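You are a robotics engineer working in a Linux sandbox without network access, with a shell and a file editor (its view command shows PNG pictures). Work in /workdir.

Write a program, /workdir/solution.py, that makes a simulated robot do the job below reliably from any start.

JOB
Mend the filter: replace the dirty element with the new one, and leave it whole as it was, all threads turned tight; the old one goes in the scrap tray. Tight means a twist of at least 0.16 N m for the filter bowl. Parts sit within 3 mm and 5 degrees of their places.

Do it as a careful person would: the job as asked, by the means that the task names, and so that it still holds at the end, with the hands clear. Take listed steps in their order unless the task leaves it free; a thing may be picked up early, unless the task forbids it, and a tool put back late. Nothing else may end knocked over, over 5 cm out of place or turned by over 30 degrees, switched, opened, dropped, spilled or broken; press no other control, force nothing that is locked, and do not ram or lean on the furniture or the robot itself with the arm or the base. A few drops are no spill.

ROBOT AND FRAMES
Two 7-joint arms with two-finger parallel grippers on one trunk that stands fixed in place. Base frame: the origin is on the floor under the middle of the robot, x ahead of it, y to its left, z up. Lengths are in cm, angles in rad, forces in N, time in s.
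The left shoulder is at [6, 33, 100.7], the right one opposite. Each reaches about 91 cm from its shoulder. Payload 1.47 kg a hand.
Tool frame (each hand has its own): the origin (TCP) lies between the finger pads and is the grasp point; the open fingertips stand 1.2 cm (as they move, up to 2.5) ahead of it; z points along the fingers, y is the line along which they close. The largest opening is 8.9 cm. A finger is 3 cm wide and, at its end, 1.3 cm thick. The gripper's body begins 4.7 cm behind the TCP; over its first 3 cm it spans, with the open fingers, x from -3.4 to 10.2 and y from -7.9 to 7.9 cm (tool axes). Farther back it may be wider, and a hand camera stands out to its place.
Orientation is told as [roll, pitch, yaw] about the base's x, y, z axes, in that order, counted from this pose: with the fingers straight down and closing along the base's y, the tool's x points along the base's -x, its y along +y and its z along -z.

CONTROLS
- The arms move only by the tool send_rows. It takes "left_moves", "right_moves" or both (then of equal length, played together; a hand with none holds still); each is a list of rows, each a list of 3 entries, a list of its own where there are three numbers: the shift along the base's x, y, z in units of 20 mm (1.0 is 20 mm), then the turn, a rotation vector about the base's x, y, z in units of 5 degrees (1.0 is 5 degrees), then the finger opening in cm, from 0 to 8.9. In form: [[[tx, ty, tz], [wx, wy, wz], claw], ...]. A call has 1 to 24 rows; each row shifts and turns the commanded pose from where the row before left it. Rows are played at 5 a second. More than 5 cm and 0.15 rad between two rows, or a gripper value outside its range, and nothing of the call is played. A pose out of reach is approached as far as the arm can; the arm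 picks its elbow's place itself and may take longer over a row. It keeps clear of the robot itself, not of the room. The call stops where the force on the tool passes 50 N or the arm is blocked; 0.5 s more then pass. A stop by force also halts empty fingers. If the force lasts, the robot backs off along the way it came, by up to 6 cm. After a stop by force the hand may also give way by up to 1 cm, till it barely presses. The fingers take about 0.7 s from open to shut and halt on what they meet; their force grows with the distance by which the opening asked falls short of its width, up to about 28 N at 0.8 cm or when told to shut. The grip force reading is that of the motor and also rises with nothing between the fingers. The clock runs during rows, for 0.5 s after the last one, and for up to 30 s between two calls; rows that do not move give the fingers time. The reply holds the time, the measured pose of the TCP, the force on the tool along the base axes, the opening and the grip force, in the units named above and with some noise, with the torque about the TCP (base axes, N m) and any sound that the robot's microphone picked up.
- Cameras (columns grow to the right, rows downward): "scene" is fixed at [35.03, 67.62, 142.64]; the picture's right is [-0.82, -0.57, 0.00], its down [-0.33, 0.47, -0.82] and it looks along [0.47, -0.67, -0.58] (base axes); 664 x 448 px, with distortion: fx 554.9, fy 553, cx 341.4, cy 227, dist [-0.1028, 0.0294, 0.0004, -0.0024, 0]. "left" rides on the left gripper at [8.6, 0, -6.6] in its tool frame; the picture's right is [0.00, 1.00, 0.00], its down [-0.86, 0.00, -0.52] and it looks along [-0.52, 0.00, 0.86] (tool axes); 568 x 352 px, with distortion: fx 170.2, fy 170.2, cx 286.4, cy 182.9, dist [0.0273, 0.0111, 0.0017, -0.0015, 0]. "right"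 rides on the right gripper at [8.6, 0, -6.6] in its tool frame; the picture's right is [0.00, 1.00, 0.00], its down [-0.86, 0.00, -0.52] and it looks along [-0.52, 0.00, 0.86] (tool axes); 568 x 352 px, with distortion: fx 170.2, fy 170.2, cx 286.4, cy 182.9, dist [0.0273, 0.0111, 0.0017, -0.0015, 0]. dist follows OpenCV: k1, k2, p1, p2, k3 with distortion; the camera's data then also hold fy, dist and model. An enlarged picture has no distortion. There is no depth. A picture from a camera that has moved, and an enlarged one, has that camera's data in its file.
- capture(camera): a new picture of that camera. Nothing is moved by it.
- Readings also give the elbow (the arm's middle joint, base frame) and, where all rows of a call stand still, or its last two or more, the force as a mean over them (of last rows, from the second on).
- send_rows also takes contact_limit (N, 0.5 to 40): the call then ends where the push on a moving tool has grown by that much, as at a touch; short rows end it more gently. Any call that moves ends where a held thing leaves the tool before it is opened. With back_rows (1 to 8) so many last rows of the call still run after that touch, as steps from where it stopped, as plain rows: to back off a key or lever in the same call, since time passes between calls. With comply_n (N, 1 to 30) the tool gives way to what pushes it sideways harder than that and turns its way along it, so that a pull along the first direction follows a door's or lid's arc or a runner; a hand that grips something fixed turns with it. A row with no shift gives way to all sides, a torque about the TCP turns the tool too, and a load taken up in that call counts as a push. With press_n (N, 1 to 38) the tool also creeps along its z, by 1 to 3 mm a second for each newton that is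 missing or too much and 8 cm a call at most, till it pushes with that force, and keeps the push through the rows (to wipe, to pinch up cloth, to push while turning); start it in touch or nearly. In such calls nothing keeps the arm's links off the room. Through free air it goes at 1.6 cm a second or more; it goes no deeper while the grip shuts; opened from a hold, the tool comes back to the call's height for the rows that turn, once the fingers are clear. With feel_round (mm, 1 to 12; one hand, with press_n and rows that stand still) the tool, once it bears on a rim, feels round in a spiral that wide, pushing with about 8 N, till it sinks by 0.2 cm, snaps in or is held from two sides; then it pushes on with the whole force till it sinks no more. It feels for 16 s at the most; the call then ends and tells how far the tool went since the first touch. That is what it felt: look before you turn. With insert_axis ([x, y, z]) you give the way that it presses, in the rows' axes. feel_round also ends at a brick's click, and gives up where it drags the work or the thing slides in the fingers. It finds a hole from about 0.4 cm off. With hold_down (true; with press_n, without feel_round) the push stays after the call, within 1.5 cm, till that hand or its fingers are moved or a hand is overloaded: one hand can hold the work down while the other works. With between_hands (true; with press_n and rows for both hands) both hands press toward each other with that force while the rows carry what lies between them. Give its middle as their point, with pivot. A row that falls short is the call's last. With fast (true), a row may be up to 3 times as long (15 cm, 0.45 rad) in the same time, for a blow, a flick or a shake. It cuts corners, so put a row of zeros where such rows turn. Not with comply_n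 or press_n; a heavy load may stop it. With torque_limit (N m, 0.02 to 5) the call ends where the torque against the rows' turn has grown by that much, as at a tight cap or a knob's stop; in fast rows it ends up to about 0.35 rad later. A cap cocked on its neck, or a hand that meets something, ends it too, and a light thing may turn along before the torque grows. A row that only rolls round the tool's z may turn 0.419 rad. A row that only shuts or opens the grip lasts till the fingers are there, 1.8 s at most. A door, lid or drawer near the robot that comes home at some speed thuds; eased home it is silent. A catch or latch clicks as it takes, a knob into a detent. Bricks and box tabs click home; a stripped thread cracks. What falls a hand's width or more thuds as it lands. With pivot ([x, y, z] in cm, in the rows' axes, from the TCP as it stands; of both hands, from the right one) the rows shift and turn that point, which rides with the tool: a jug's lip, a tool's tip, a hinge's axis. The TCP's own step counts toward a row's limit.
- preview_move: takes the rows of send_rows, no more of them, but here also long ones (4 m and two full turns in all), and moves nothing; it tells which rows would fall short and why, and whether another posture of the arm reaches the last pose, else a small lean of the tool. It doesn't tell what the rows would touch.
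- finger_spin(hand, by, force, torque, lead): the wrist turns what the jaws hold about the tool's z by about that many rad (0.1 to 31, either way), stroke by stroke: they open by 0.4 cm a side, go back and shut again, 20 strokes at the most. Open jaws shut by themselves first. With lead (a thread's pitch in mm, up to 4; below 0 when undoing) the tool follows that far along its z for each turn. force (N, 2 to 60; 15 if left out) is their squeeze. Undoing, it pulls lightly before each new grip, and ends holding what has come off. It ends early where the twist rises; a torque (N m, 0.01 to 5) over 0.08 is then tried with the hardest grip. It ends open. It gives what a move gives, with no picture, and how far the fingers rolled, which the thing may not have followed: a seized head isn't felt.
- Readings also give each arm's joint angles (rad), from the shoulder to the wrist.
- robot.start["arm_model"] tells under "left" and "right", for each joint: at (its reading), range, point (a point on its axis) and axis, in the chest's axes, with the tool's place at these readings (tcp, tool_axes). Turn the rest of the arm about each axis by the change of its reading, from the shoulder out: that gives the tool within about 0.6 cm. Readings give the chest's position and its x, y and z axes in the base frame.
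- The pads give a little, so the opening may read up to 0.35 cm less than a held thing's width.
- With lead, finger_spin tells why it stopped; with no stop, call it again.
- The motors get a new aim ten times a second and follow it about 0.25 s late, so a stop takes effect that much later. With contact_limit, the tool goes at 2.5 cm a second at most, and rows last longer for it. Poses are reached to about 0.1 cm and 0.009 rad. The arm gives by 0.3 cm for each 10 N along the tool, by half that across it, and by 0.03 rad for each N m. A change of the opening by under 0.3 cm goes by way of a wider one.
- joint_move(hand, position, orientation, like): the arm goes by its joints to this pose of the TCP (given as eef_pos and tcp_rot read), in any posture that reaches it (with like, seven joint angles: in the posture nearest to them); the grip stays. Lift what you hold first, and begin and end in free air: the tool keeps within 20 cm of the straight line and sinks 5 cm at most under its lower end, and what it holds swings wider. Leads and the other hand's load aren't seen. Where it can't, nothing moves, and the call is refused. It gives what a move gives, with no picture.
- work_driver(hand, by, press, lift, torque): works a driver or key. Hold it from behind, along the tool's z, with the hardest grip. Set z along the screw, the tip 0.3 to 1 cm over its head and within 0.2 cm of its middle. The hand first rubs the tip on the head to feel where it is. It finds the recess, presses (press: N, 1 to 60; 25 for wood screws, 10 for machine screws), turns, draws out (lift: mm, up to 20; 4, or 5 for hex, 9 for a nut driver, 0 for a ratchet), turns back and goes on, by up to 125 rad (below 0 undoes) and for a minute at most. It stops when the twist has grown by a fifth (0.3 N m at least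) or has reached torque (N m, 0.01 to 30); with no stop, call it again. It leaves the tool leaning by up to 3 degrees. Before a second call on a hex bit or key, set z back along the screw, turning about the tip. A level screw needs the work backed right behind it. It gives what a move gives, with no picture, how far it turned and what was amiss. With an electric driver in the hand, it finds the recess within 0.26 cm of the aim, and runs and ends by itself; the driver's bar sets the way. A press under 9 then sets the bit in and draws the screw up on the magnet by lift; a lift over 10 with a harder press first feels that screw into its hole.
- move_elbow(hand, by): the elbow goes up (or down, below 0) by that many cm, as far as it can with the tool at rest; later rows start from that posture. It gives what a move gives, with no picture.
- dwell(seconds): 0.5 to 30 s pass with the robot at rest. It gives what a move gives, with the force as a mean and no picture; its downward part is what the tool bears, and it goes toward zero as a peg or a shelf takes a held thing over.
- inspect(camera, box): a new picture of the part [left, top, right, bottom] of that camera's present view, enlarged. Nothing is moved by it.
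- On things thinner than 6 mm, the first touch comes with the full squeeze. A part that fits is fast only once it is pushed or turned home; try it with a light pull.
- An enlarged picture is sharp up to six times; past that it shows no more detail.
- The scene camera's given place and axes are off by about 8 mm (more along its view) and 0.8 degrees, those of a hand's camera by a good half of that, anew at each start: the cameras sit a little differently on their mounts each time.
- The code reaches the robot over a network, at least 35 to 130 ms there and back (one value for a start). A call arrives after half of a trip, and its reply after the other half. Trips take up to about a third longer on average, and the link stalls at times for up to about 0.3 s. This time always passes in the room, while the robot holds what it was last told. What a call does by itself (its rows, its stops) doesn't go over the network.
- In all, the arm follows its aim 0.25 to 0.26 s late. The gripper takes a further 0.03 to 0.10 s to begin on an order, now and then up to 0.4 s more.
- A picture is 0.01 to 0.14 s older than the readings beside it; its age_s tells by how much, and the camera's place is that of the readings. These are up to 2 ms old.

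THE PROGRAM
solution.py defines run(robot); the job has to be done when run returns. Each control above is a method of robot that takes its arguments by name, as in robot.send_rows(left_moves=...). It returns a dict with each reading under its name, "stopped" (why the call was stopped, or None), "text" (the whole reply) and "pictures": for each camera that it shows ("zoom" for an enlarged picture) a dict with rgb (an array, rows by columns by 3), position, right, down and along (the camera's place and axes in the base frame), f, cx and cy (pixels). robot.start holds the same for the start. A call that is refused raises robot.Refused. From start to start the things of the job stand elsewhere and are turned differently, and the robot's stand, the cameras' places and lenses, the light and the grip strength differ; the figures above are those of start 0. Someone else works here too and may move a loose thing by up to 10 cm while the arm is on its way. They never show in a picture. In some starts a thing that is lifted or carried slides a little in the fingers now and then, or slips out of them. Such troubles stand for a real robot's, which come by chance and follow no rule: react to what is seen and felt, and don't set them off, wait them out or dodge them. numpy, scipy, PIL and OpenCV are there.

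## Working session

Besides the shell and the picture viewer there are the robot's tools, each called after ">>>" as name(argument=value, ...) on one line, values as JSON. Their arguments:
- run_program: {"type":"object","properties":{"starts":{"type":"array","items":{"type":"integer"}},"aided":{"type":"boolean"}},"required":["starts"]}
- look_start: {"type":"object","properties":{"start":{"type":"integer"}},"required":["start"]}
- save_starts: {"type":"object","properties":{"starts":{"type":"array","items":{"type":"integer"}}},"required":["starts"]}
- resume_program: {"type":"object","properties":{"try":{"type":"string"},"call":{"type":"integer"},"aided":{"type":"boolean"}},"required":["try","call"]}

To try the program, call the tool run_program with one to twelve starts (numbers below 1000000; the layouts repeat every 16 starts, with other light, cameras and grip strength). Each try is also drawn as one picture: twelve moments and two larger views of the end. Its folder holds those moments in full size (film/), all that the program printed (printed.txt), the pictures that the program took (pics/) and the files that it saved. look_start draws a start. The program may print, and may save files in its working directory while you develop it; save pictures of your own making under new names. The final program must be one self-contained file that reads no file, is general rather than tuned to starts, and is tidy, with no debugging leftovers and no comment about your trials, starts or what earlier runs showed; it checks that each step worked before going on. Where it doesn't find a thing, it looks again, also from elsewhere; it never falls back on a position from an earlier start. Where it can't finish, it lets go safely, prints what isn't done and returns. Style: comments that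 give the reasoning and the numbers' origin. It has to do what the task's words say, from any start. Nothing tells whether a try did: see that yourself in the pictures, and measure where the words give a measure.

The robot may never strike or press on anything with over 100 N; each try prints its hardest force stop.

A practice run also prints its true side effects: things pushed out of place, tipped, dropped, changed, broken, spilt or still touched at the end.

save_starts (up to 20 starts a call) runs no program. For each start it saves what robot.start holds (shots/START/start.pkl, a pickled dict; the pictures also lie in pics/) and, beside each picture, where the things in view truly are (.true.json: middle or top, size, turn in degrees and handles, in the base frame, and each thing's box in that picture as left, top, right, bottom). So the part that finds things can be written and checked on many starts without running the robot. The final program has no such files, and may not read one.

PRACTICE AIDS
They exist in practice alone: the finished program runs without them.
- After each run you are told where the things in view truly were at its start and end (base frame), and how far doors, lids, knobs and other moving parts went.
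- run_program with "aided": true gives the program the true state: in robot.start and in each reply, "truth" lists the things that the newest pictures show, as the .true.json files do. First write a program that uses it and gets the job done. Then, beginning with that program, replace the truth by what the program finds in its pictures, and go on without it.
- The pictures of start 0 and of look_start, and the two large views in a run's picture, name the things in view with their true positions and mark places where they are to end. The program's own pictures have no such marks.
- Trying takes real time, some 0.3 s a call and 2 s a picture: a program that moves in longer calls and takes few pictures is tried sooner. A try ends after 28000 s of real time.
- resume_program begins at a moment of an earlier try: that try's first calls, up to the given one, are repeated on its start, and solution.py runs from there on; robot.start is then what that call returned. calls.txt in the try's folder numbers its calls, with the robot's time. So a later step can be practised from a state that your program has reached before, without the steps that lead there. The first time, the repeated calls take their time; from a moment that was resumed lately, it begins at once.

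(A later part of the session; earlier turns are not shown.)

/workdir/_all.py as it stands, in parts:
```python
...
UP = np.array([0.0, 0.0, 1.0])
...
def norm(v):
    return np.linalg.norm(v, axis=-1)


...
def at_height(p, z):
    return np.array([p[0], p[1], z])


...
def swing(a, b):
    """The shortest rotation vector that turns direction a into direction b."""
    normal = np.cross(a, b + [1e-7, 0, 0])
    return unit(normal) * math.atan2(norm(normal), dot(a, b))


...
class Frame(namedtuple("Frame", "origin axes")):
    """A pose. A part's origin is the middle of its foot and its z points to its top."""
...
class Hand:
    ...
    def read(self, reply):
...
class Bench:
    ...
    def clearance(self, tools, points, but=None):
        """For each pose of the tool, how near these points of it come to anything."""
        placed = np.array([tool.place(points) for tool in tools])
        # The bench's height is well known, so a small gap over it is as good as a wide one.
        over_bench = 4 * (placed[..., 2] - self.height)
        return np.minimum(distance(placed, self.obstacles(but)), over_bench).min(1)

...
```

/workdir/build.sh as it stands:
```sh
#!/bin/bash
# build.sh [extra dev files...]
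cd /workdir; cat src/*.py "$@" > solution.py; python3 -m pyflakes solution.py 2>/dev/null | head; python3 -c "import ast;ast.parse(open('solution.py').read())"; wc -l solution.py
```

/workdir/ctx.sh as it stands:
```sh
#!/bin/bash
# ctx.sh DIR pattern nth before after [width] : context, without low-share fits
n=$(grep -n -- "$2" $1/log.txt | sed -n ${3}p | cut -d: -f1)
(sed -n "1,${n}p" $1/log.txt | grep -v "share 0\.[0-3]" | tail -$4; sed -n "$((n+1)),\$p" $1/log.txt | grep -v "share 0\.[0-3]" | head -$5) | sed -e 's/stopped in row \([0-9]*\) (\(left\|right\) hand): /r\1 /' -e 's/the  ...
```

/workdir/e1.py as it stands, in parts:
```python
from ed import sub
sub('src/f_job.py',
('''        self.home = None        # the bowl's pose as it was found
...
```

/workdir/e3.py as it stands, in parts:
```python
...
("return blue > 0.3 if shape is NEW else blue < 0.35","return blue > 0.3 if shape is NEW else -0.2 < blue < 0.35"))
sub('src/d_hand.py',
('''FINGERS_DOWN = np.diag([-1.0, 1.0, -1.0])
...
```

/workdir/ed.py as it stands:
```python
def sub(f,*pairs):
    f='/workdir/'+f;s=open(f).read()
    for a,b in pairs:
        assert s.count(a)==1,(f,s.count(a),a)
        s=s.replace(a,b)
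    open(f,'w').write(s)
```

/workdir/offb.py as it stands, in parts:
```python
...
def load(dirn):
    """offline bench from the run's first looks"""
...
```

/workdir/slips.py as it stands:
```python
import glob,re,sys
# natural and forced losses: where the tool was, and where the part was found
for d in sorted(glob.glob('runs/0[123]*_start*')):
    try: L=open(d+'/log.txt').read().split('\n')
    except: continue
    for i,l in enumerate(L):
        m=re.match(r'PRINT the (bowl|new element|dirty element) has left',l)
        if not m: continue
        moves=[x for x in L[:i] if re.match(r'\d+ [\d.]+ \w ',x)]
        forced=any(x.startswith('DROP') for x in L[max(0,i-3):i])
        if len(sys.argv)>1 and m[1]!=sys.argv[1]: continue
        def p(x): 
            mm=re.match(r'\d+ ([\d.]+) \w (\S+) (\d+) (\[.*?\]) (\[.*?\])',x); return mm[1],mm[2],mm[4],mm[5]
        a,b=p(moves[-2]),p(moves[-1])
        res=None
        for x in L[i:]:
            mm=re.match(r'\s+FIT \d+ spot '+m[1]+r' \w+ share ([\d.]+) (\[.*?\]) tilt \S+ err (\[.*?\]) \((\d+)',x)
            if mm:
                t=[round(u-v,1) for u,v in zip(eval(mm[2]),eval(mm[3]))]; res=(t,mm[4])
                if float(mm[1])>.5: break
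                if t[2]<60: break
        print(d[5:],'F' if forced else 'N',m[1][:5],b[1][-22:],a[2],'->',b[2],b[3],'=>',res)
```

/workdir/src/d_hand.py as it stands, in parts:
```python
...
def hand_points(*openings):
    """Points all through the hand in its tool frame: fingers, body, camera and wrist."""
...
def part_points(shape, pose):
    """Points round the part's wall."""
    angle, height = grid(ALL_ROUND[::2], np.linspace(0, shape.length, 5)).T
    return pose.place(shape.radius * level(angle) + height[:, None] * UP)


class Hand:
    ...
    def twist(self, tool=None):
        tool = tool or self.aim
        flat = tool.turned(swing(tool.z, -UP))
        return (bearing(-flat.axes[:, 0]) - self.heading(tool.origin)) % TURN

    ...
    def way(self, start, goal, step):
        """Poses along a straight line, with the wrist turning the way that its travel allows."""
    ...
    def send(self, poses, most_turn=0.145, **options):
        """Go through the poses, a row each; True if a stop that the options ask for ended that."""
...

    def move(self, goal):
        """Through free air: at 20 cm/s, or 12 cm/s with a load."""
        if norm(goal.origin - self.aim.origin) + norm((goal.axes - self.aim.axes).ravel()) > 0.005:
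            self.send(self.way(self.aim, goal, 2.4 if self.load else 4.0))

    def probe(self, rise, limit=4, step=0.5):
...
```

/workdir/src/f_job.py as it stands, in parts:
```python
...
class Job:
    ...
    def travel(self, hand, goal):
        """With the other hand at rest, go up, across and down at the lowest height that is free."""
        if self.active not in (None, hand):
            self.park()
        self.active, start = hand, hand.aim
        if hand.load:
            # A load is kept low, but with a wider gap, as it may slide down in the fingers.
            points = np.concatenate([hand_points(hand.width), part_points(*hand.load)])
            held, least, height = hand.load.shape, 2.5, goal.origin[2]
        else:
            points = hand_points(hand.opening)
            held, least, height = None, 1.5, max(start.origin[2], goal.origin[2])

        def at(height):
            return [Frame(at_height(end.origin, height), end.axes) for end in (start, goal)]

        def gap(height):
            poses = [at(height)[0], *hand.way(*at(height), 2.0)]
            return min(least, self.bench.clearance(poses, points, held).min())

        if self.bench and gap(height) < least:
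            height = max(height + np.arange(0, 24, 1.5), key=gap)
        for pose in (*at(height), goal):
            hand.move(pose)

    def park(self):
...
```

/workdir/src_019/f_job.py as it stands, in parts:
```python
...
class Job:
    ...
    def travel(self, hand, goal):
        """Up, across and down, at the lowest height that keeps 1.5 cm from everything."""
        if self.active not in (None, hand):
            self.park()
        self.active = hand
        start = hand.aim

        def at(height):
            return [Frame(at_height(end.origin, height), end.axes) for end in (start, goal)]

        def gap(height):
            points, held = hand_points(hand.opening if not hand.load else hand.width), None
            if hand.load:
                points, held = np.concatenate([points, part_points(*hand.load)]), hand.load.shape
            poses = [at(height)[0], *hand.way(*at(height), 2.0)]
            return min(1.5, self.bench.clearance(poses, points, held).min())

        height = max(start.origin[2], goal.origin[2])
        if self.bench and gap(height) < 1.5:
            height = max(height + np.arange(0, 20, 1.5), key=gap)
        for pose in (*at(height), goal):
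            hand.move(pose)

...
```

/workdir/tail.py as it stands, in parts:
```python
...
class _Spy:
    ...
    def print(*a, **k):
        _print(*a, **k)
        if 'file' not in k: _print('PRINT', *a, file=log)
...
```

```bash
cd /workdir && python3 slips.py | grep " N " | grep -v bowl; cat runs/035_start17/printed.txt; for r in 013 018 019 028; do echo $r; grep -L "screw the bowl on tight$" runs/${r}*/printed.txt; done
```

```text
018_start39 N new e put/travel/move [65.01, 32.46, 88.2] -> [67.74, 8.53, 88.6] [-0.009, 0.005, 0.077] => ([64.2, 17.7, 76.5], '0')
018_start40 N new e put/travel/move [59.24, 19.93, 88.22] -> [68.49, 8.92, 88.4] [-0.005, 0.0, 3.133] => ([63.2, 20.1, 75.6], '90')
019_start48 N new e put/travel/move [73.0, 20.57, 79.37] -> [72.98, 20.48, 87.01] [-0.002, 0.002, 0.269] => ([74.1, 21.1, 76.5], '0')
023_start40 N dirty travel/cross/move [63.72, -0.55, 82.5] -> [64.66, -5.95, 82.59] [0.028, -0.057, 2.349] => ([62.9, -5.3, 75.5], '90')
024_start21 N dirty travel/cross/move [41.99, 32.96, 105.72] -> [54.2, 2.69, 105.82] [0.0, 0.007, -0.131] => ([20.3, -4.7, 6.1], '90')
027_start35 N new e take/grip/probe [74.99, 17.39, 80.05] -> [74.94, 17.46, 82.11] [0.002, 0.002, -1.044] => ([74.9, 17.6, 76.5], '0')
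027_start40 N dirty hover/travel/move [41.95, -32.97, 105.65] -> [67.2, -14.39, 105.5] [0.002, 0.288, -2.36] => ([67.2, -10.0, 75.9], '90')
035_start23 N new e hover/travel/move [65.08, 32.18, 88.27] -> [66.88, 17.58, 88.37] [0.0, 0.002, 0.236] => ([65.4, 27.2, 76.5], '0')
done: find the parts
toppled toward 113
the bowl has left the fingers
stopped, as the bowl was not found. Not done: take the bowl off; put the dirty element in the scrap tray; fit the new element; screw the bowl on tight
013
runs/013_start16/printed.txt
runs/013_start17/printed.txt
runs/013_start18/printed.txt
runs/013_start19/printed.txt
runs/013_start20/printed.txt
runs/013_start21/printed.txt
runs/013_start22/printed.txt
runs/013_start23/printed.txt
runs/013_start24/printed.txt
runs/013_start25/printed.txt
runs/013_start26/printed.txt
runs/013_start27/printed.txt
018
019
028
```

```bash
cd /workdir && ./ctx.sh runs/038_start21 "did not get" 1 22 30 300; echo ------; ./ctx.sh runs/038_start29 "it sank" 1 14 8 300
```

```text
231 327.3 l grip/travel/move 5 [78.85,18.83,82.76] [0.003,-0.154,-0.52] F [0.1,-0.2,0.5] w 4.9 q [0.44,0.688,1.185,2.569]  
   FIT 67 spot new element left share 0.95 [78.82,18.76,76.53] tilt 0.0 err [-0.08,0.06,0.03] (0,-33.0) 
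235 329.5 l grip/travel/move 1 [78.91,18.87,82.88] [0.005,-0.154,-0.522] F [0.1,0.0,0.1] w 4.9 q [0.438,0.688,1.187,2.571]  
236 330.3 l grip/travel/move 1 [78.89,18.88,82.86] [0.003,-0.154,-0.522] F [0.1,0.3,-0.1] w 4.9 q [0.438,0.688,1.187,2.569]  
237 333.5 l take/grip/probe 12 [78.83,18.75,77.37] [0.003,-0.154,-0.52] F [-0.7,-0.9,0.5] w 4.9 q [0.442,0.705,1.091,2.553]  
   FIT 69 spot new element left share 0.97 [78.8,18.78,76.6] tilt 0.0 err [-0.1,0.08,0.1] (0,-33.0) 
241 336.6 l grip/grip/set_fingers 3 [78.88,18.77,77.39] [0.003,-0.154,-0.522] F [0.1,0.7,-0.4] w 3.05 q [0.44,0.703,1.091,2.553]  
242 338.1 l take/grip/probe 4 [78.94,18.77,79.35] [0.005,-0.154,-0.522] F [-0.1,-0.1,0.3] w 3.05 q [0.438,0.693,1.122,2.562]  
243 339.9 l hover/travel/move 5 [78.86,18.84,89.83] [0.0,-0.15,-0.52] F [0.5,-0.4,-1.6] w 3.05 q [0.368,0.634,1.363,2.635]  
244 342.1 l hover/travel/move 8 [68.59,3.97,89.98] [-0.004,-0.161,-1.569] F [0.0,-0.5,-0.1] w 3.05 q [0.661,0.562,1.286,1.738]  
245 343.2 l hover/travel/move 2 [68.61,4.01,86.86] [0.002,-0.157,-1.571] F [0.3,0.1,-0.2] w 3.05 q [0.674,0.569,1.21,1.717]  
   FIT 71 check_load new element left share 0.95 [68.57,4.13,86.12] tilt 0.4 err [-0.03,0.13,0.12] (0,-93.0) 
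      INHAND true [0.12,-0.01,0.86] was [0.19,0.0,0.77] tool tilt 9.0
249 345.5 l carry/put/move 1 [68.61,4.02,86.87] [0.002,-0.157,-1.571] F [-1.1,0.1,0.6] w 3.05 q [0.674,0.569,1.21,1.719]  
250 346.7 l carry/put/probe 3 [68.57,3.98,85.6] [0.002,-0.157,-1.569] F [0.7,0.2,0.8] w 3.05 q [0.675,0.574,1.182,1.712]  
251 349.0 l carry/put/probe 22 [68.55,3.98,84.12] [0.002,-0.155,-1.571] F [-0.2,0.3,0.1] w 3.05 q [0.674,0.579,1.154,1.703] STOP r8 touch
   FIT 73 check_load new element left share 0.98 [68.52,4.03,83.44] tilt 0.2 err [-0.08,0.03,0.14] (0,-93.0) 
      INHAND true [0.19,0.03,0.87] was [0.22,-0.04,0.73] tool tilt 9.0
255 368.6 l fit_new_element/carry/put 4 [68.58,4.09,82.82] [-0.006,-0.174,-1.585] F [-10.1,-9.3,9.6] w 3.05 q [0.644,0.579,1.129,1.677]  >> the left tool went since the first touch: [0.03,0.14,-0.05]
256 370.5 l put/let_go/set_fingers 3 [68.65,4.14,82.83] [-0.006,-0.176,-1.583] F [-0.9,0.1,0.2] w 4.88 q [0.644,0.579,1.129,1.677]  
257 371.6 l put/let_go/move 2 [69.2,5.42,87.84] [0.0,-0.163,-1.571] F [0.2,0.2,-0.6] w 4.88 q [0.627,0.541,1.227,1.71]  
PRINT the left hand did not get where it was sent
258 373.1 l persist/recover/set_fingers 3 [69.2,5.42,87.84] [0.0,-0.163,-1.571] F [0.2,0.1,-0.6] w 5.89 q [0.627,0.541,1.227,1.71]  
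259 376.9 l persist/recover/rise_clear 8 [69.21,5.33,95.85] [0.0,-0.163,-1.571] F [0.8,0.5,0.9] w 5.89 q [0.579,0.506,1.429,1.775]  
260 378.1 l park/travel/move 3 [69.16,5.37,105.53] [0.072,-0.191,-1.572] F [0.8,-0.6,-1.0] w 5.89 q [0.511,0.497,1.597,1.845]  
261 380.9 l park/travel/move 10 [41.93,32.9,105.62] [0.002,0.0,-1.206] F [-0.2,0.5,0.1] w 5.89 q [0.709,-0.258,1.403,2.189]  
262 387.2 l recover/park/unfold 0 [42.02,33.01,105.67] [0.0,0.0,0.4] F [-0.1,0.1,0.3] w 5.89 q [0.194,-0.065,1.368,-2.681]  
PRINT done: fit the new element
   FIT 75 spot new element left share 0.66 [68.45,4.12,82.16] tilt 1.2 err [-0.15,0.12,0.16] (0,-95.0) 
266 391.0 l take/grip/set_fingers 3 [42.02,33.01,105.67] [0.0,0.0,0.401] F [0.2,-0.1,0.7] w 7.22 q [0.194,-0.065,1.368,-2.679]  
267 396.4 l grip/travel/move 24 [60.29,15.12,105.7] [0.003,-0.004,-2.882] F [0.7,-0.1,0.3] w 7.22 q [0.267,-0.017,1.457,0.59]  
268 398.2 l grip/travel/move 5 [60.53,14.99,85.97] [0.002,-0.004,-2.883] F [0.1,0.4,-0.4] w 7.22 q [0.265,-0.028,0.941,0.593]  
   FIT 77 spot bowl left share 0.92 [60.33,15.08,78.58] tilt 0.0 err [-0.07,0.08,0.08] (0,-159.0) 
272 400.5 l grip/travel/move 1 [60.45,14.91,86.13] [0.003,-0.004,-2.883] F [0.0,0.3,-0.3] w 7.22 q [0.267,-0.026,0.942,0.595]  
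273 401.3 l grip/travel/move 1 [60.41,15.03,86.13] [0.003,-0.004,-2.883] F [1.0,0.0,0.1] w 7.22 q [0.265,-0.026,0.941,0.593]  
274 404.9 l take/grip/probe 15 [60.16,15.1,79.13] [0.003,-0.004,-2.883] F [-0.9,0.1,-0.9] w 7.22 q [0.271,-0.035,0.778,0.599]  
   FIT 79 spot bowl left share 0.85 [60.33,15.09,78.55] tilt 0.0 err [-0.07,0.09,0.05] (0,-159.0) 
278 407.8 l grip/grip/set_fingers 3 [60.18,15.1,79.16] [0.004,-0.002,-2.878] F [0.0,-0.2,0.4] w 5.25 q [0.271,-0.033,0.778,0.604]  
279 409.2 l take/grip/probe 4 [60.22,14.97,81.22] [0.004,-0.002,-2.878] F [0.0,0.5,-0.4] w 5.25 q [0.272,-0.031,0.824,0.604]  
280 411.5 l hover/travel/move 6 [60.08,14.96,93.74] [-0.002,0.002,-2.878] F [-0.5,-0.6,-0.7] w 5.25 q [0.272,-0.024,1.122,0.602]  
281 413.4 l hover/travel/move 9 [65.08,7.98,93.63] [-0.005,-0.007,-2.197] F [-0.8,-1.3,-0.6] w 0.0 q [0.415,0.023,1.276,1.333] STOP r7 the held thing left the tool;  >> heard: thud
PRINT the bowl has left the fingers
282 414.9 l persist/recover/set_fingers 3 [65.06,8.22,93.71] [-0.003,-0.005,-2.194] F [-0.4,0.1,-0.2] w 0.99 q [0.414,0.021,1.274,1.333]  
283 418.7 l persist/recover/rise_clear 8 [64.95,8.14,101.74] [-0.003,-0.005,-2.194] F [0.5,-0.1,-0.1] w 0.99 q [0.414,0.021,1.508,1.337]  
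284 420.5 l persist/recover/set_fingers 3 [64.95,8.14,101.73] [-0.003,-0.005,-2.194] F [-0.7,0.2,0.5] w 8.86 q [0.414,0.021,1.51,1.337]  
   FIT 82 spot bowl left share 0.86 [61.96,13.65,78.52] tilt 0.0 err [-0.14,0.15,0.02] (0,-143.0) 
291 426.0 l take/grip/set_fingers 3 [64.95,8.14,101.73] [-0.003,-0.005,-2.194] F [0.5,-0.6,-0.5] w 7.19 q [0.414,0.021,1.51,1.337]  
292 428.4 l grip/travel/move 8 [61.85,13.84,101.68] [0.001,0.004,3.142] F [1.5,-0.2,-0.3] w 7.19 q [0.257,-0.038,1.365,0.353]  
293 429.8 l grip/travel/move 4 [62.0,13.96,86.35] [0.002,0.003,-3.14] F [0.0,-0.1,0.1] w 7.19 q [0.253,-0.052,0.972,0.361]  
   FIT 85 spot bowl left share 0.94 [62.0,13.62,78.53] tilt 0.0 err [-0.1,0.12,0.03] (0,-143.0) 
297 432.2 l grip/travel/move 1 [61.92,13.99,86.3] [0.002,0.003,-3.14] F [-0.6,0.9,0.9] w 7.19 q [0.253,-0.051,0.97,0.361]  
298 433.0 l grip/travel/move 1 [61.97,13.89,86.29] [0.002,0.003,-3.14] F [-0.4,0.2,0.7] w 7.19 q [0.255,-0.052,0.972,0.363]  
------
271 393.7 l take/grip/probe 4 [56.51,19.27,79.49] [0.002,-0.002,0.258] F [0.3,1.0,-0.7] w 3.08 q [0.304,0.023,0.702,-2.634]  
272 395.3 l hover/travel/move 4 [56.52,19.27,88.46] [0.002,0.0,0.258] F [0.1,-0.6,-0.7] w 3.08 q [0.293,0.007,0.925,-2.623]  
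273 397.4 l hover/travel/move 7 [68.65,9.03,88.47] [-0.002,-0.007,-0.003] F [0.3,0.0,-0.2] w 3.08 q [0.333,-0.04,1.213,-2.759]  
274 398.4 l hover/travel/move 1 [68.59,9.15,87.02] [-0.002,-0.005,-0.004] F [0.1,0.4,-0.7] w 3.08 q [0.332,-0.044,1.176,-2.759]  
   FIT 75 check_load new element left share 0.92 [68.44,9.22,86.33] tilt 0.2 err [-0.06,0.12,0.33] (0,-59.0) 
      INHAND true [0.11,-0.05,1.04] was [0.08,0.0,0.79] tool tilt 0.4
278 400.6 l carry/put/move 1 [68.72,9.03,87.01] [-0.002,-0.007,-0.003] F [0.3,0.3,-0.7] w 3.08 q [0.332,-0.044,1.182,-2.758]  
279 401.8 l carry/put/probe 3 [68.65,8.93,85.66] [-0.002,-0.007,-0.003] F [-0.5,-0.4,-0.1] w 3.08 q [0.332,-0.047,1.15,-2.754]  
280 403.0 l carry/put/creep_to 3 [68.79,9.08,85.53] [-0.002,-0.007,-0.003] F [0.0,-0.9,-0.7] w 3.08 q [0.33,-0.047,1.148,-2.758]  
281 404.2 l carry/put/creep_to 3 [68.68,8.98,85.52] [-0.002,-0.007,-0.003] F [0.5,0.6,-0.2] w 3.08 q [0.332,-0.047,1.147,-2.756]  
282 406.3 l carry/put/probe 22 [68.66,9.0,84.34] [0.0,-0.006,-0.003] F [0.1,-0.9,-0.1] w 3.08 q [0.356,-0.014,1.122,-2.772] STOP r8 touch
   FIT 77 check_load new element left share 0.86 [68.6,9.1,83.57] tilt 0.5 err [0.0,0.1,0.17] (0,-59.0) 
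      INHAND true [0.09,0.01,0.98] was [0.17,0.07,0.71] tool tilt 0.4
286 410.7 l fit_new_element/carry/put 4 [68.6,9.01,83.02] [-0.002,-0.014,-0.004] F [-0.6,0.2,0.2] w 3.08 q [0.353,-0.021,1.075,-2.768] STOP r4 it sank and bears again,or is held from two sides; the commanded pose is now th >> the left tool went since the first touch: [-0.09,0.04,-1.3]
287 412.1 l put/let_go/set_fingers 3 [68.6,9.01,83.02] [-0.002,-0.014,-0.004] F [0.1,-0.6,0.0] w 4.88 q [0.353,-0.021,1.075,-2.768]  
288 413.1 l put/let_go/move 2 [68.61,9.0,88.3] [-0.002,-0.014,-0.004] F [-1.4,-0.7,-0.1] w 4.88 q [0.347,-0.026,1.194,-2.765]  
   FIT 79 spot new element left share 0.90 [68.57,9.12,82.14] tilt 0.3 err [0.07,0.12,0.14] (0,-58.0) 
PRINT done: fit the new element
   FIT 81 spot new element left share 0.90 [68.57,9.12,82.14] tilt 0.3 err [0.07,0.12,0.14] (0,-58.0) 
295 418.9 l take/grip/set_fingers 3 [68.6,8.99,88.34] [-0.002,-0.014,-0.004] F [-0.2,-0.4,0.1] w 7.21 q [0.347,-0.026,1.194,-2.765]  
296 423.7 l grip/travel/move 21 [61.49,-2.93,88.33] [-0.005,0.0,2.616] F [-0.5,-0.3,0.0] w 7.21 q [0.831,0.302,1.218,-0.099]  
297 424.7 l grip/travel/move 1 [61.51,-2.94,86.14] [-0.003,0.002,2.616] F [-0.5,0.1,0.6] w 7.21 q [0.831,0.307,1.166,-0.105]  
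```

```bash
cd /workdir && for s in 53 55; do echo == $s; cat runs/028_start$s/printed.txt; done; sed -n 1,12p runs/028_start55/calls.txt | cut -c1-200; grep -n "left the tool\|thud" runs/028_start5[35]/calls.txt | cut -c1-250; ./ctx.sh runs/038_start18 "done: fit the new" 1 0 34 200
```

```text
== 53
done: find the parts
done: take the bowl off
done: put the dirty element in the scrap tray
the new element has left the fingers
done: fit the new element
the bowl has left the fingers
the bowl has left the fingers
the bowl was turned down with 0.28 N m
done: screw the bowl on tight
== 55
done: find the parts
the bowl has left the fingers
the bowl has left the fingers
stopped, as the bowl was not found. Not done: take the bowl off; put the dirty element in the scrap tray; fit the new element; screw the bowl on tight
1 6.4 s joint_move
2 8.3 s joint_move
3 10.6 s send_rows
4 11.7 s dwell
5 11.8 s capture
6 13.6 s send_rows
7 14.7 s dwell
8 14.8 s capture
9 20.0 s send_rows
10 21.7 s joint_move
11 23.3 s send_rows
12 24.4 s dwell
   FIT 78 spot new element left share 0.90 [68.45,3.99,82.13] tilt 0.2 err [-0.05,-0.01,0.13] (0,68.0) 
279 390.2 l take/grip/set_fingers 3 [68.5,3.89,88.29] [-0.005,0.007,0.011] F [0.0,0.3,-0.7] w 7.16 q [0.387,-0.068,1.309,-2.669]  
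280 395.8 l grip/travel/move 24 [67.29,17.12,88.3] [0.003,-0.002,-2.885] F [-0.1,0.0,-0.9] w 7.16 q [0.623,0.368,1.157,0.307]  
281 396.7 l grip/travel/move 1 [67.31,17.13,86.19] [0.003,-0.003,-2.885] F [0.4,0.0,-0.3] w 7.16 q [0.62,0.377,1.112,0.298]  
   FIT 80 spot bowl left share 0.93 [67.18,16.94,78.58] tilt 0.0 err [-0.02,0.04,0.08] (0,53.0) 
285 399.3 l grip/travel/move 1 [67.3,16.99,86.18] [0.003,-0.003,-2.887] F [-0.1,0.7,-1.4] w 7.16 q [0.621,0.377,1.11,0.3]  
286 403.0 l take/grip/probe 15 [67.21,17.0,79.13] [0.003,-0.003,-2.885] F [0.4,-0.8,0.7] w 7.16 q [0.62,0.44,0.974,0.264]  
   FIT 82 spot bowl left share 0.90 [67.24,16.92,78.64] tilt 0.0 err [0.04,0.02,0.14] (0,53.0) 
290 405.9 l grip/grip/set_fingers 3 [67.24,17.02,79.16] [0.003,-0.002,-2.885] F [0.4,0.2,0.0] w 5.12 q [0.62,0.44,0.972,0.264]  
291 407.3 l take/grip/probe 4 [67.27,16.99,81.11] [0.003,-0.002,-2.887] F [0.5,-0.1,-0.5] w 5.12 q [0.623,0.422,1.011,0.274]  
292 409.5 l hover/travel/move 6 [67.28,17.11,93.49] [0.003,-0.003,-2.885] F [-0.4,0.1,-0.7] w 5.12 q [0.613,0.335,1.278,0.33]  
293 413.7 l hover/travel/move 18 [68.55,4.1,93.46] [0.007,-0.004,0.81] F [0.0,0.1,-0.7] w 5.12 q [0.45,0.024,1.47,-1.908]  
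294 414.7 l hover/travel/move 1 [68.58,4.12,91.94] [0.005,-0.004,0.81] F [0.2,0.1,0.1] w 5.12 q [0.45,0.023,1.41,-1.906]  
   FIT 84 check_load bowl left share 0.68 [68.57,4.13,91.35] tilt 0.4 err [-0.03,0.03,0.05] (0,-96.0) 
      INHAND true [-0.0,-0.01,0.67] was [-0.03,0.0,0.52] tool tilt 0.4
298 416.9 l carry/put/move 1 [68.56,4.1,92.08] [0.005,-0.004,0.812] F [-0.1,0.5,-0.7] w 5.12 q [0.45,0.023,1.417,-1.906]  
299 420.1 l carry/put/probe 13 [68.59,4.04,85.86] [0.002,-0.011,0.812] F [0.2,-1.5,-0.6] w 5.12 q [0.482,0.061,1.237,-1.922]  
300 421.4 l carry/put/creep_to 3 [68.51,4.03,85.85] [0.002,-0.011,0.812] F [0.2,0.2,-0.3] w 5.12 q [0.482,0.059,1.232,-1.92]  
301 423.6 l carry/put/probe 17 [68.49,3.97,84.29] [0.002,-0.011,0.812] F [0.4,-0.7,0.5] w 5.12 q [0.482,0.059,1.197,-1.92] STOP r8 touch
302 425.1 l put/let_go/set_fingers 3 [68.49,3.97,84.29] [0.002,-0.011,0.812] F [-1.0,-0.4,-0.1] w 7.16 q [0.482,0.059,1.197,-1.92]  
303 426.1 l put/let_go/move 2 [68.49,3.99,91.26] [0.002,-0.009,0.812] F [0.1,0.1,-0.4] w 7.16 q [0.471,0.047,1.377,-1.913]  
   FIT 86 spot bowl left share 0.79 [68.43,4.05,83.52] tilt 1.0 err [-0.07,0.05,-0.08] (0,-96.0) 
307 433.8 l grip_bowl/travel/move 24 [68.41,4.04,91.23] [0.004,0.002,-2.178] F [-0.5,-0.3,-0.8] w 7.16 q [0.682,0.44,1.412,1.23]  
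308 436.0 l grip_bowl/travel/move 8 [68.45,4.01,91.23] [0.003,-0.002,-1.082] F [0.9,0.0,0.5] w 7.16 q [0.749,0.595,1.454,2.278]  
309 436.8 l grip_bowl/travel/move 1 [68.44,4.05,91.06] [0.004,-0.002,-1.084] F [0.8,-0.5,-0.4] w 7.16 q [0.75,0.595,1.449,2.272]  
310 438.0 l wind/grip_bowl/set_fingers 3 [68.44,4.06,91.03] [0.004,-0.002,-1.084] F [0.4,-1.2,0.3] w 7.16 q [0.75,0.595,1.449,2.272]  
311 441.7 l wind/grip_bowl/probe 15 [68.43,4.01,84.0] [0.004,-0.002,-1.084] F [-0.2,0.6,0.1] w 7.16 q [0.787,0.616,1.281,2.239]  
312 443.2 l grip_bowl/grip/set_fingers 3 [68.47,4.06,84.01] [0.004,0.0,-1.084] F [-0.2,-0.3,0.5] w 5.16 q [0.787,0.614,1.283,2.241]  
313 447.5 l screw_on/wind/roll 18 [68.43,3.99,83.86] [0.003,0.0,0.197] F [2.2,-2.4,-0.4] w 5.16 q [0.363,-0.119,1.196,-2.456]  
314 448.9 l wind/grip_bowl/set_fingers 3 [68.39,4.09,83.85] [0.003,0.0,0.197] F [0.3,0.2,0.4] w 6.56 q [0.361,-0.119,1.192,-2.457]  
315 452.3 l wind/grip_bowl/roll 14 [68.39,3.95,83.87] [0.002,0.002,-1.08] F [-0.4,-0.1,0.9] w 6.56 q [0.791,0.625,1.288,2.243]  
316 453.2 l grip_bowl/creep_to/move 1 [68.42,3.99,83.88] [0.002,0.002,-1.086] F [0.0,-0.3,0.1] w 6.56 q [0.789,0.623,1.288,2.238]  
317 454.8 l grip_bowl/grip/set_fingers 3 [68.46,4.04,83.9] [0.002,0.002,-1.086] F [3.8,-1.2,0.0] w 5.19 q [0.789,0.623,1.286,2.238]  
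318 459.0 l screw_on/wind/roll 18 [68.44,3.97,83.73] [0.002,0.002,0.197] F [2.3,-2.4,-0.2] w 5.19 q [0.37,-0.105,1.192,-2.464]  
```

```bash
cd /workdir && cp -r src src_038 && python3 - <<'E'
from ed import sub
sub('src/f_job.py',
("""        self.active, start = hand, hand.aim
        if hand.load:
            # A load is kept low, but with a wider gap, as it may slide down in the fingers.
            points = np.concatenate([hand_points(hand.width), part_points(*hand.load)])
            held, least, height = hand.load.shape, 2.5, goal.origin[2]
        else:
            points = hand_points(hand.opening)
            held, least, height = None, 1.5, max(start.origin[2], goal.origin[2])

        def at(height):
            return [Frame(at_height(end.origin, height), end.axes) for end in (start, goal)]
""",
"""        self.active = hand
        if hand.load:
            # A part that falls far bounces and may roll off the bench. So a load is turned before
            # it is raised, and is kept low, but with a wider gap, as it may slide down in the fingers.
            points = np.concatenate([hand_points(hand.width), part_points(*hand.load)])
            held, least, height = hand.load.shape, 2.5, goal.origin[2]
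            turned = hand.pose(hand.aim.origin, hand.twist(goal)).turned(swing(-UP, goal.z))
            if self.bench.clearance(hand.way(hand.aim, turned, 2.0), points, held).min() > 1.5:
                hand.move(turned)
        else:
            points = hand_points(hand.opening)
            held, least, height = None, 1.5, max(hand.aim.origin[2], goal.origin[2])

        def at(height):
            return [Frame(at_height(end.origin, height), end.axes) for end in (hand.aim, goal)]
"""),
("""        for pose in (*at(height), goal):
            hand.move(pose)
""",
"""        if hand.load:
            hand.move(*at(height), goal)
        else:
            for pose in (*at(height), goal):
                hand.move(pose)
"""))
sub('src/d_hand.py',
("""    def move(self, goal):
        \"\"\"Through free air: at 20 cm/s, or 12 cm/s with a load.\"\"\"
        if norm(goal.origin - self.aim.origin) + norm((goal.axes - self.aim.axes).ravel()) > 0.005:
            self.send(self.way(self.aim, goal, 2.4 if self.load else 4.0))
""",
"""    def move(self, *goals):
        \"\"\"Through free air to the goals in turn: at 20 cm/s, or 12 cm/s with a load.\"\"\"
        poses = []
        for goal in goals:
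            last = poses[-1] if poses else self.aim
            if norm(goal.origin - last.origin) + norm((goal.axes - last.axes).ravel()) > 0.005:
                # The arm follows a row late, and would cut a corner without a still row there.
                poses += poses[-1:] + self.way(last, goal, 2.4 if self.load else 4.0)
        if poses:
            self.send(poses)
"""))
E
./build.sh tail.py
```

```text
1647 solution.py
```

>>> run_program(starts=[32,33,34,35,38,39,40,43,44,45,46,47], aided=true)

```text
start 32: the program ran to its end; ended at 338 s after 230 calls; force stops 0; side effects: none; picture: runs/039_start32/film.png
truly, at the start (base frame, cm): element middle [72.9, 20.5, 76.5], turned 51.0 degrees; filter bowl middle [68.5, 4.0, 83.0], turned -90.0 degrees; dirty element middle [68.5, 4.0, 82.0], turned -90.0 degrees; filter scrap top [62.3, -18.3, 74.4], turned -122.0 degrees; scrap tray middle [62.3, -18.3, 75.7], turned -122.0 degrees
truly, at the end (base frame, cm): element middle [68.5, 4.0, 82.0], turned 80.0 degrees; filter bowl middle [68.5, 4.0, 83.0], turned -93.0 degrees; dirty element middle [62.2, -18.3, 76.9], turned -120.0 degrees; filter scrap top [62.3, -18.3, 74.4], turned -122.0 degrees; scrap tray middle [62.3, -18.3, 75.7], turned -122.0 degrees
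done: find the parts
done: take the bowl off
done: put the dirty element in the scrap tray
done: fit the new element
the bowl's last steps took 0.21 N m
done: screw the bowl on tight

start 33: the program ran to its end; ended at 347 s after 228 calls; force stops 0; side effects: none; picture: runs/039_start33/film.png
truly, at the start (base frame, cm): element middle [69.8, 25.3, 76.5], turned -150.0 degrees; filter bowl middle [68.5, 14.0, 83.0], turned -90.0 degrees; dirty element middle [68.5, 14.0, 82.0], turned -90.0 degrees; filter scrap top [61.0, -12.1, 74.4], turned -73.0 degrees; scrap tray middle [61.0, -12.1, 75.7], turned -73.0 degrees
truly, at the end (base frame, cm): element middle [68.5, 14.0, 82.0], turned -150.0 degrees; filter bowl middle [68.5, 14.0, 83.0], turned -88.0 degrees; dirty element middle [61.2, -12.0, 76.9], turned -135.0 degrees; filter scrap top [61.0, -12.1, 74.4], turned -73.0 degrees; scrap tray middle [61.0, -12.1, 75.7], turned -73.0 degrees
done: find the parts
done: take the bowl off
done: put the dirty element in the scrap tray
done: fit the new element
the bowl's last steps took 0.23 N m
done: screw the bowl on tight

start 34: the program ran to its end; ended at 364 s after 238 calls; force stops 0; side effects: none; picture: runs/039_start34/film.png
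truly, at the start (base frame, cm): element middle [55.7, 18.1, 76.5], turned 82.0 degrees; filter bowl middle [68.5, 4.0, 83.0], turned -90.0 degrees; dirty element middle [68.5, 4.0, 82.0], turned -90.0 degrees; filter scrap top [60.8, -19.1, 74.4], turned -61.0 degrees; scrap tray middle [60.8, -19.1, 75.7], turned -61.0 degrees
truly, at the end (base frame, cm): element middle [68.6, 4.0, 82.0], turned 68.0 degrees; filter bowl middle [68.5, 4.0, 83.0], turned -91.0 degrees; dirty element middle [60.8, -18.8, 76.9], turned 135.0 degrees; filter scrap top [60.8, -19.1, 74.4], turned -61.0 degrees; scrap tray middle [60.8, -19.1, 75.7], turned -61.0 degrees
done: find the parts
done: take the bowl off
done: put the dirty element in the scrap tray
done: fit the new element
the bowl's last steps took 0.22 N m
done: screw the bowl on tight

start 35: the program ran to its end; ended at 355 s after 234 calls; force stops 0; side effects: none; picture: runs/039_start35/film.png
truly, at the start (base frame, cm): element middle [74.7, 17.4, 76.5], turned -155.0 degrees; filter bowl middle [68.5, 9.0, 83.0], turned -90.0 degrees; dirty element middle [68.5, 9.0, 82.0], turned -90.0 degrees; filter scrap top [67.0, -20.7, 74.4], turned -95.0 degrees; scrap tray middle [67.0, -20.7, 75.7], turned -95.0 degrees
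truly, at the end (base frame, cm): element middle [68.5, 9.0, 82.0], turned -170.0 degrees; filter bowl middle [68.5, 9.0, 83.0], turned -88.0 degrees; dirty element middle [67.4, -20.7, 76.9], turned -135.0 degrees; filter scrap top [67.0, -20.7, 74.4], turned -95.0 degrees; scrap tray middle [67.0, -20.7, 75.7], turned -95.0 degrees
done: find the parts
done: take the bowl off
done: put the dirty element in the scrap tray
done: fit the new element
the bowl's last steps took 0.21 N m
done: screw the bowl on tight

start 38: the program ran to its end; ended at 320 s after 226 calls; force stops 0; side effects: none; picture: runs/039_start38/film.png
truly, at the start (base frame, cm): element middle [70.6, 14.0, 76.5], turned 18.0 degrees; filter bowl middle [68.5, 4.0, 83.0], turned -90.0 degrees; dirty element middle [68.5, 4.0, 82.0], turned -90.0 degrees; filter scrap top [61.9, -14.6, 74.4], turned -113.0 degrees; scrap tray middle [61.9, -14.6, 75.7], turned -113.0 degrees
truly, at the end (base frame, cm): element middle [68.5, 4.0, 82.0], turned 3.0 degrees; filter bowl middle [68.5, 4.0, 83.0], turned -86.0 degrees; dirty element middle [62.1, -14.6, 76.9], turned -166.0 degrees; filter scrap top [61.9, -14.6, 74.4], turned -113.0 degrees; scrap tray middle [61.9, -14.6, 75.7], turned -113.0 degrees
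done: find the parts
done: take the bowl off
done: put the dirty element in the scrap tray
done: fit the new element
the bowl's last steps took 0.21 N m
done: screw the bowl on tight

start 39: the program ran to its end; ended at 362 s after 242 calls; force stops 0; side effects: none; picture: runs/039_start39/film.png
truly, at the start (base frame, cm): element middle [65.1, 32.1, 76.5], turned 103.0 degrees; filter bowl middle [68.5, 4.0, 83.0], turned -90.0 degrees; dirty element middle [68.5, 4.0, 82.0], turned -90.0 degrees; filter scrap top [72.0, -24.4, 74.4], turned -64.0 degrees; scrap tray middle [72.0, -24.4, 75.7], turned -64.0 degrees
truly, at the end (base frame, cm): element middle [68.6, 4.0, 82.0], turned 74.0 degrees; filter bowl middle [68.5, 4.0, 83.0], turned -97.0 degrees; dirty element middle [72.0, -24.3, 76.9], turned -120.0 degrees; filter scrap top [72.0, -24.4, 74.4], turned -64.0 degrees; scrap tray middle [72.0, -24.4, 75.7], turned -64.0 degrees
done: find the parts
done: take the bowl off
done: put the dirty element in the scrap tray
done: fit the new element
the bowl's last steps took 0.24 N m
done: screw the bowl on tight

start 40: the program ran to its end; ended at 367 s after 238 calls; force stops 0; side effects: none; picture: runs/039_start40/film.png
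truly, at the start (base frame, cm): element middle [59.4, 19.7, 76.5], turned -43.0 degrees; filter bowl middle [68.5, 9.0, 83.0], turned -90.0 degrees; dirty element middle [68.5, 9.0, 82.0], turned -90.0 degrees; filter scrap top [67.2, -14.3, 74.4], turned -60.0 degrees; scrap tray middle [67.2, -14.3, 75.7], turned -60.0 degrees
truly, at the end (base frame, cm): element middle [68.5, 9.0, 82.0], turned -47.0 degrees; filter bowl middle [68.5, 9.0, 83.0], turned -90.0 degrees; dirty element middle [67.4, -14.2, 76.9], turned -105.0 degrees; filter scrap top [67.2, -14.3, 74.4], turned -60.0 degrees; scrap tray middle [67.2, -14.3, 75.7], turned -60.0 degrees
done: find the parts
done: take the bowl off
done: put the dirty element in the scrap tray
done: fit the new element
the bowl's last steps took 0.23 N m
done: screw the bowl on tight

start 43: the program ran to its end; ended at 367 s after 255 calls; force stops 0; side effects: none; picture: runs/039_start43/film.png
truly, at the start (base frame, cm): element middle [62.3, 10.6, 76.5], turned -168.0 degrees; filter bowl middle [68.5, -1.0, 83.0], turned -90.0 degrees; dirty element middle [68.5, -1.0, 82.0], turned -90.0 degrees; filter scrap top [70.3, -23.0, 74.4], turned -79.0 degrees
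truly, at the end (base frame, cm): element middle [68.6, -1.0, 82.0], turned 176.0 degrees; filter bowl middle [68.5, -1.0, 83.0], turned -88.0 degrees; dirty element middle [70.2, -22.9, 76.9], turned -105.0 degrees; filter scrap top [70.3, -23.0, 74.4], turned -79.0 degrees; scrap tray middle [70.3, -23.0, 75.7], turned -79.0 degrees
done: find the parts
done: take the bowl off
done: put the dirty element in the scrap tray
done: fit the new element
the bowl's last steps took 0.21 N m
done: screw the bowl on tight

start 44: the program ran to its end; ended at 330 s after 230 calls; force stops 0; side effects: none; picture: runs/039_start44/film.png
truly, at the start (base frame, cm): element middle [59.3, 27.4, 76.5], turned 110.0 degrees; filter bowl middle [68.5, 14.0, 83.0], turned -90.0 degrees; dirty element middle [68.5, 14.0, 82.0], turned -90.0 degrees; filter scrap top [70.4, -9.6, 74.4], turned -77.0 degrees
truly, at the end (base frame, cm): element middle [68.4, 14.0, 82.0], turned 80.0 degrees; filter bowl middle [68.5, 14.0, 83.0], turned -90.0 degrees; dirty element middle [70.5, -9.4, 76.9], turned -135.0 degrees; filter scrap top [70.4, -9.6, 74.4], turned -77.0 degrees
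done: find the parts
done: take the bowl off
done: put the dirty element in the scrap tray
done: fit the new element
the bowl's last steps took 0.23 N m
done: screw the bowl on tight

start 45: the program ran to its end; ended at 379 s after 246 calls; force stops 0; side effects: none; picture: runs/039_start45/film.png
truly, at the start (base frame, cm): element middle [56.5, 19.2, 76.5], turned -44.0 degrees; filter bowl middle [68.5, 9.0, 83.0], turned -90.0 degrees; dirty element middle [68.5, 9.0, 82.0], turned -90.0 degrees; filter scrap top [69.1, -21.9, 74.4], turned -89.0 degrees
truly, at the end (base frame, cm): element middle [68.5, 9.0, 82.0], turned -65.0 degrees; filter bowl middle [68.5, 9.0, 83.0], turned -90.0 degrees; dirty element middle [69.3, -21.7, 76.9], turned -120.0 degrees; filter scrap top [69.1, -21.9, 74.4], turned -89.0 degrees; scrap tray middle [69.1, -21.9, 75.7], turned -89.0 degrees
done: find the parts
done: take the bowl off
done: put the dirty element in the scrap tray
done: fit the new element
the bowl's last steps took 0.23 N m
done: screw the bowl on tight

start 46: the program ran to its end; ended at 358 s after 246 calls; force stops 0; side effects: none; picture: runs/039_start46/film.png
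truly, at the start (base frame, cm): element middle [65.1, 22.5, 76.5], turned -65.0 degrees; filter bowl middle [68.5, 4.0, 83.0], turned -90.0 degrees; dirty element middle [68.5, 4.0, 82.0], turned -90.0 degrees; filter scrap top [63.1, -25.6, 74.4], turned -88.0 degrees
truly, at the end (base frame, cm): element middle [68.5, 4.0, 82.0], turned -79.0 degrees; filter bowl middle [68.5, 4.0, 83.0], turned -96.0 degrees; dirty element middle [63.4, -25.8, 76.9], turned -107.0 degrees; filter scrap top [63.1, -25.6, 74.4], turned -88.0 degrees; scrap tray middle [63.1, -25.6, 75.7], turned -88.0 degrees
done: find the parts
done: take the bowl off
done: put the dirty element in the scrap tray
done: fit the new element
the bowl's last steps took 0.23 N m
done: screw the bowl on tight

start 47: the program ran to its end; ended at 413 s after 266 calls; force stops 0; side effects: none; picture: runs/039_start47/film.png
truly, at the start (base frame, cm): element middle [69.7, 20.8, 76.5], turned -23.0 degrees; filter bowl middle [68.5, -1.0, 83.0], turned -90.0 degrees; dirty element middle [68.5, -1.0, 82.0], turned -90.0 degrees; filter scrap top [60.6, -24.3, 74.4], turned -120.0 degrees; plastic cup middle [35.0, 73.0, 90.8], turned -81.0 degrees; plastic cup middle [22.0, 73.0, 90.8], turned -90.0 degrees; cup stack middle [35.0, 73.0, 87.7], turned -81.0 degrees; cup stack middle [22.0, 73.0, 87.7], turned -90.0 degrees; plastic cup middle [35.0, 86.0, 90.8], turned -63.0 degrees; scrap tray middle [60.6, -24.3, 75.7], turned -120.0 degrees; plastic cup middle [22.0, 86.0, 90.8], turned -72.0 degrees; cup stack middle [35.0, 86.0, 87.7], turned -63.0 degrees; cup stack middle [22.0, 86.0, 87.7], turned -72.0 degrees; duct tape middle [55.0, 80.0, 82.4], turned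 0.0 degrees
truly, at the end (base frame, cm): element middle [68.6, -1.0, 82.0], turned -30.0 degrees; filter bowl middle [68.5, -1.0, 83.0], turned -87.0 degrees; dirty element middle [60.5, -24.4, 76.9], turned -119.0 degrees; filter scrap top [60.7, -24.3, 74.4], turned -120.0 degrees; scrap tray middle [60.7, -24.3, 75.7], turned -120.0 degrees
done: find the parts
done: take the bowl off
done: put the dirty element in the scrap tray
done: fit the new element
the bowl's last steps took 0.21 N m
done: screw the bowl on tight
```

```bash
cd /workdir && cat yaws.py; python3 sumr.py 'runs/039*' | cut -c1-500; cat > yaws2.py <<'E'
import sys,re,glob,numpy as np,pickle,math
for f in sorted(sum([glob.glob(a) for a in sys.argv[1:]],[])):
    L=open(f+'/log.txt').read().split('\n')
    D=pickle.load(open(f+'/data.pkl','rb'))
    out=[]
    for d in D:
        if d.get('shape')=='bowl' and d['share']>.5 and d['truth'] and d['who'] in('calibrate','check_load'):
            a=d['pose'][1]; out.append('%s %.0f/%.0f'%(d['who'][:3],math.degrees(math.atan2(a[1,0],a[0,0])),d['truth']['yaw']))
    tz=[re.search(r'Tz (\S+)',l)[1] for l in L if 'screw_on/wind/roll' in l]
    ys=[re.search(r'\((\d+),(\S+)\)',l)[2] for l in L if re.search('spot bowl .* share (0.[5-9]|1)',l) and '(' in l]
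    print(f[5:],out,ys[-2:],' '.join(tz[-14:]))
E
python3 yaws2.py 'runs/039*' 'runs/038*'
```

```text
import re,glob,sys
for d in sorted(sum([glob.glob(a) for a in sys.argv[1:]],[])):
    L=open(d+'/log.txt').read().split('\n')
    tw=[(i,l) for i,l in enumerate(L) if 'TWIST' in l]
    if not tw: continue
    k=max(i for i,l in enumerate(L[:tw[0][0]]) if 'check_load bowl' in l)
    f=lambda l:float(re.search(r'\((\d+), (-?[\d.]+)\)',l)[2])
    after=next(l for l in L[k+1:] if 'spot bowl' in l)
    w=lambda a:round((a+90+90)%180-90)
    print(d[5:],'hover',w(f(L[k])),'put',w(f(after)),'end',[(re.search(r'TWIST (\S+)',l)[1],w(float(re.search(r"'yaw': (-?[\d.]+)",l)[1]))) for _,l in tw[-3:]], 'drop' if any('DROP put_bowl' in l for l in L) else '')
039_start32 spots 22 miss 0 lowest hit 0.59 top miss 0.00 load [0.7, 1.0, 0.99, 0.78] slid [[0.0, -0.0, 0.4]] q0 1.1 q6 2.75 F 5 Tz 0.23 []
039_start33 spots 22 miss 0 lowest hit 0.62 top miss 0.00 load [0.65, 0.78, 0.99, 0.88] slid [[-0.2, -0.0, 0.8], [0.2, -0.0, 1.2]] q0 1.1 q6 2.75 F 6 Tz 0.29 []
039_start34 spots 22 miss 0 lowest hit 0.58 top miss 0.00 load [0.59, 0.78, 0.93, 0.75, 0.71] slid [[-0.1, 0.0, 0.4], [-0.3, 0.1, 0.3]] q0 1.0 q6 2.75 F 7 Tz 0.28 ['161:carry/put it sank and bears again, or is']
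039_start35 spots 22 miss 0 lowest hit 0.62 top miss 0.00 load [0.8, 0.96, 0.93, 0.79] slid [] q0 1.1 q6 2.75 F 6 Tz 0.25 []
039_start38 spots 22 miss 0 lowest hit 0.65 top miss 0.00 load [0.85, 0.97, 0.99, 0.72] slid [] q0 1.0 q6 2.75 F 8 Tz 0.23 []
039_start39 spots 22 miss 0 lowest hit 0.62 top miss 0.00 load [0.59, 0.89, 0.88, 0.87] slid [[-0.2, -0.0, -0.2]] q0 1.1 q6 2.76 F 5 Tz 0.31 []
039_start40 spots 22 miss 0 lowest hit 0.62 top miss 0.00 load [0.58, 0.89, 0.77, 0.84, 0.69] slid [] q0 1.2 q6 2.77 F 6 Tz 0.30 ['160:carry/put it sank and bears again, or is']
039_start43 spots 24 miss 1 lowest hit 0.65 top miss 0.08 load [0.78, 0.91, 0.99, 0.85, 0.78] slid [[-0.2, 0.0, 0.3]] q0 0.9 q6 2.76 F 10 Tz 0.26 ['170:carry/put it sank and bears again, or is']
039_start44 spots 22 miss 0 lowest hit 0.60 top miss 0.00 load [0.84, 0.87, 0.99, 0.9] slid [[0.0, 0.0, 0.8], [-0.4, 0.1, -0.1], [-0.2, 0.0, 1.0]] q0 1.1 q6 2.75 F 5 Tz 0.31 []
039_start45 spots 24 miss 1 lowest hit 0.60 top miss 0.00 load [0.76, 0.78, 0.88, 0.87, 0.78] slid [[-0.3, -0.1, 0.3]] q0 1.1 q6 2.75 F 8 Tz 0.29 ['168:carry/put it sank and bears again, or is']
039_start46 spots 22 miss 0 lowest hit 0.60 top miss 0.00 load [0.85, 0.91, 0.98, 0.88] slid [[-0.2, 0.0, 0.4]] q0 1.1 q6 2.75 F 13 Tz 0.27 []
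039_start47 spots 34 miss 11 lowest hit 0.56 top miss 0.06 load [0.83, 1.0, 0.89, 0.82, 0.81] slid [] q0 1.0 q6 2.77 F 6 Tz 0.26 ['189:carry/put it sank and bears again, or is']Traceback (most recent call last):
  File "/workdir/yaws2.py", line 10, in <module>
    ys=[re.search(r'\((\d+),(\S+)\)',l)[2] for l in L if re.search('spot bowl .* share (0.[5-9]|1)',l) and '(' in l]
        ~~~~~~~~~~~~~~~~~~~~~~~~~~~~~~~^^^
TypeError: 'NoneType' object is not subscriptable
```

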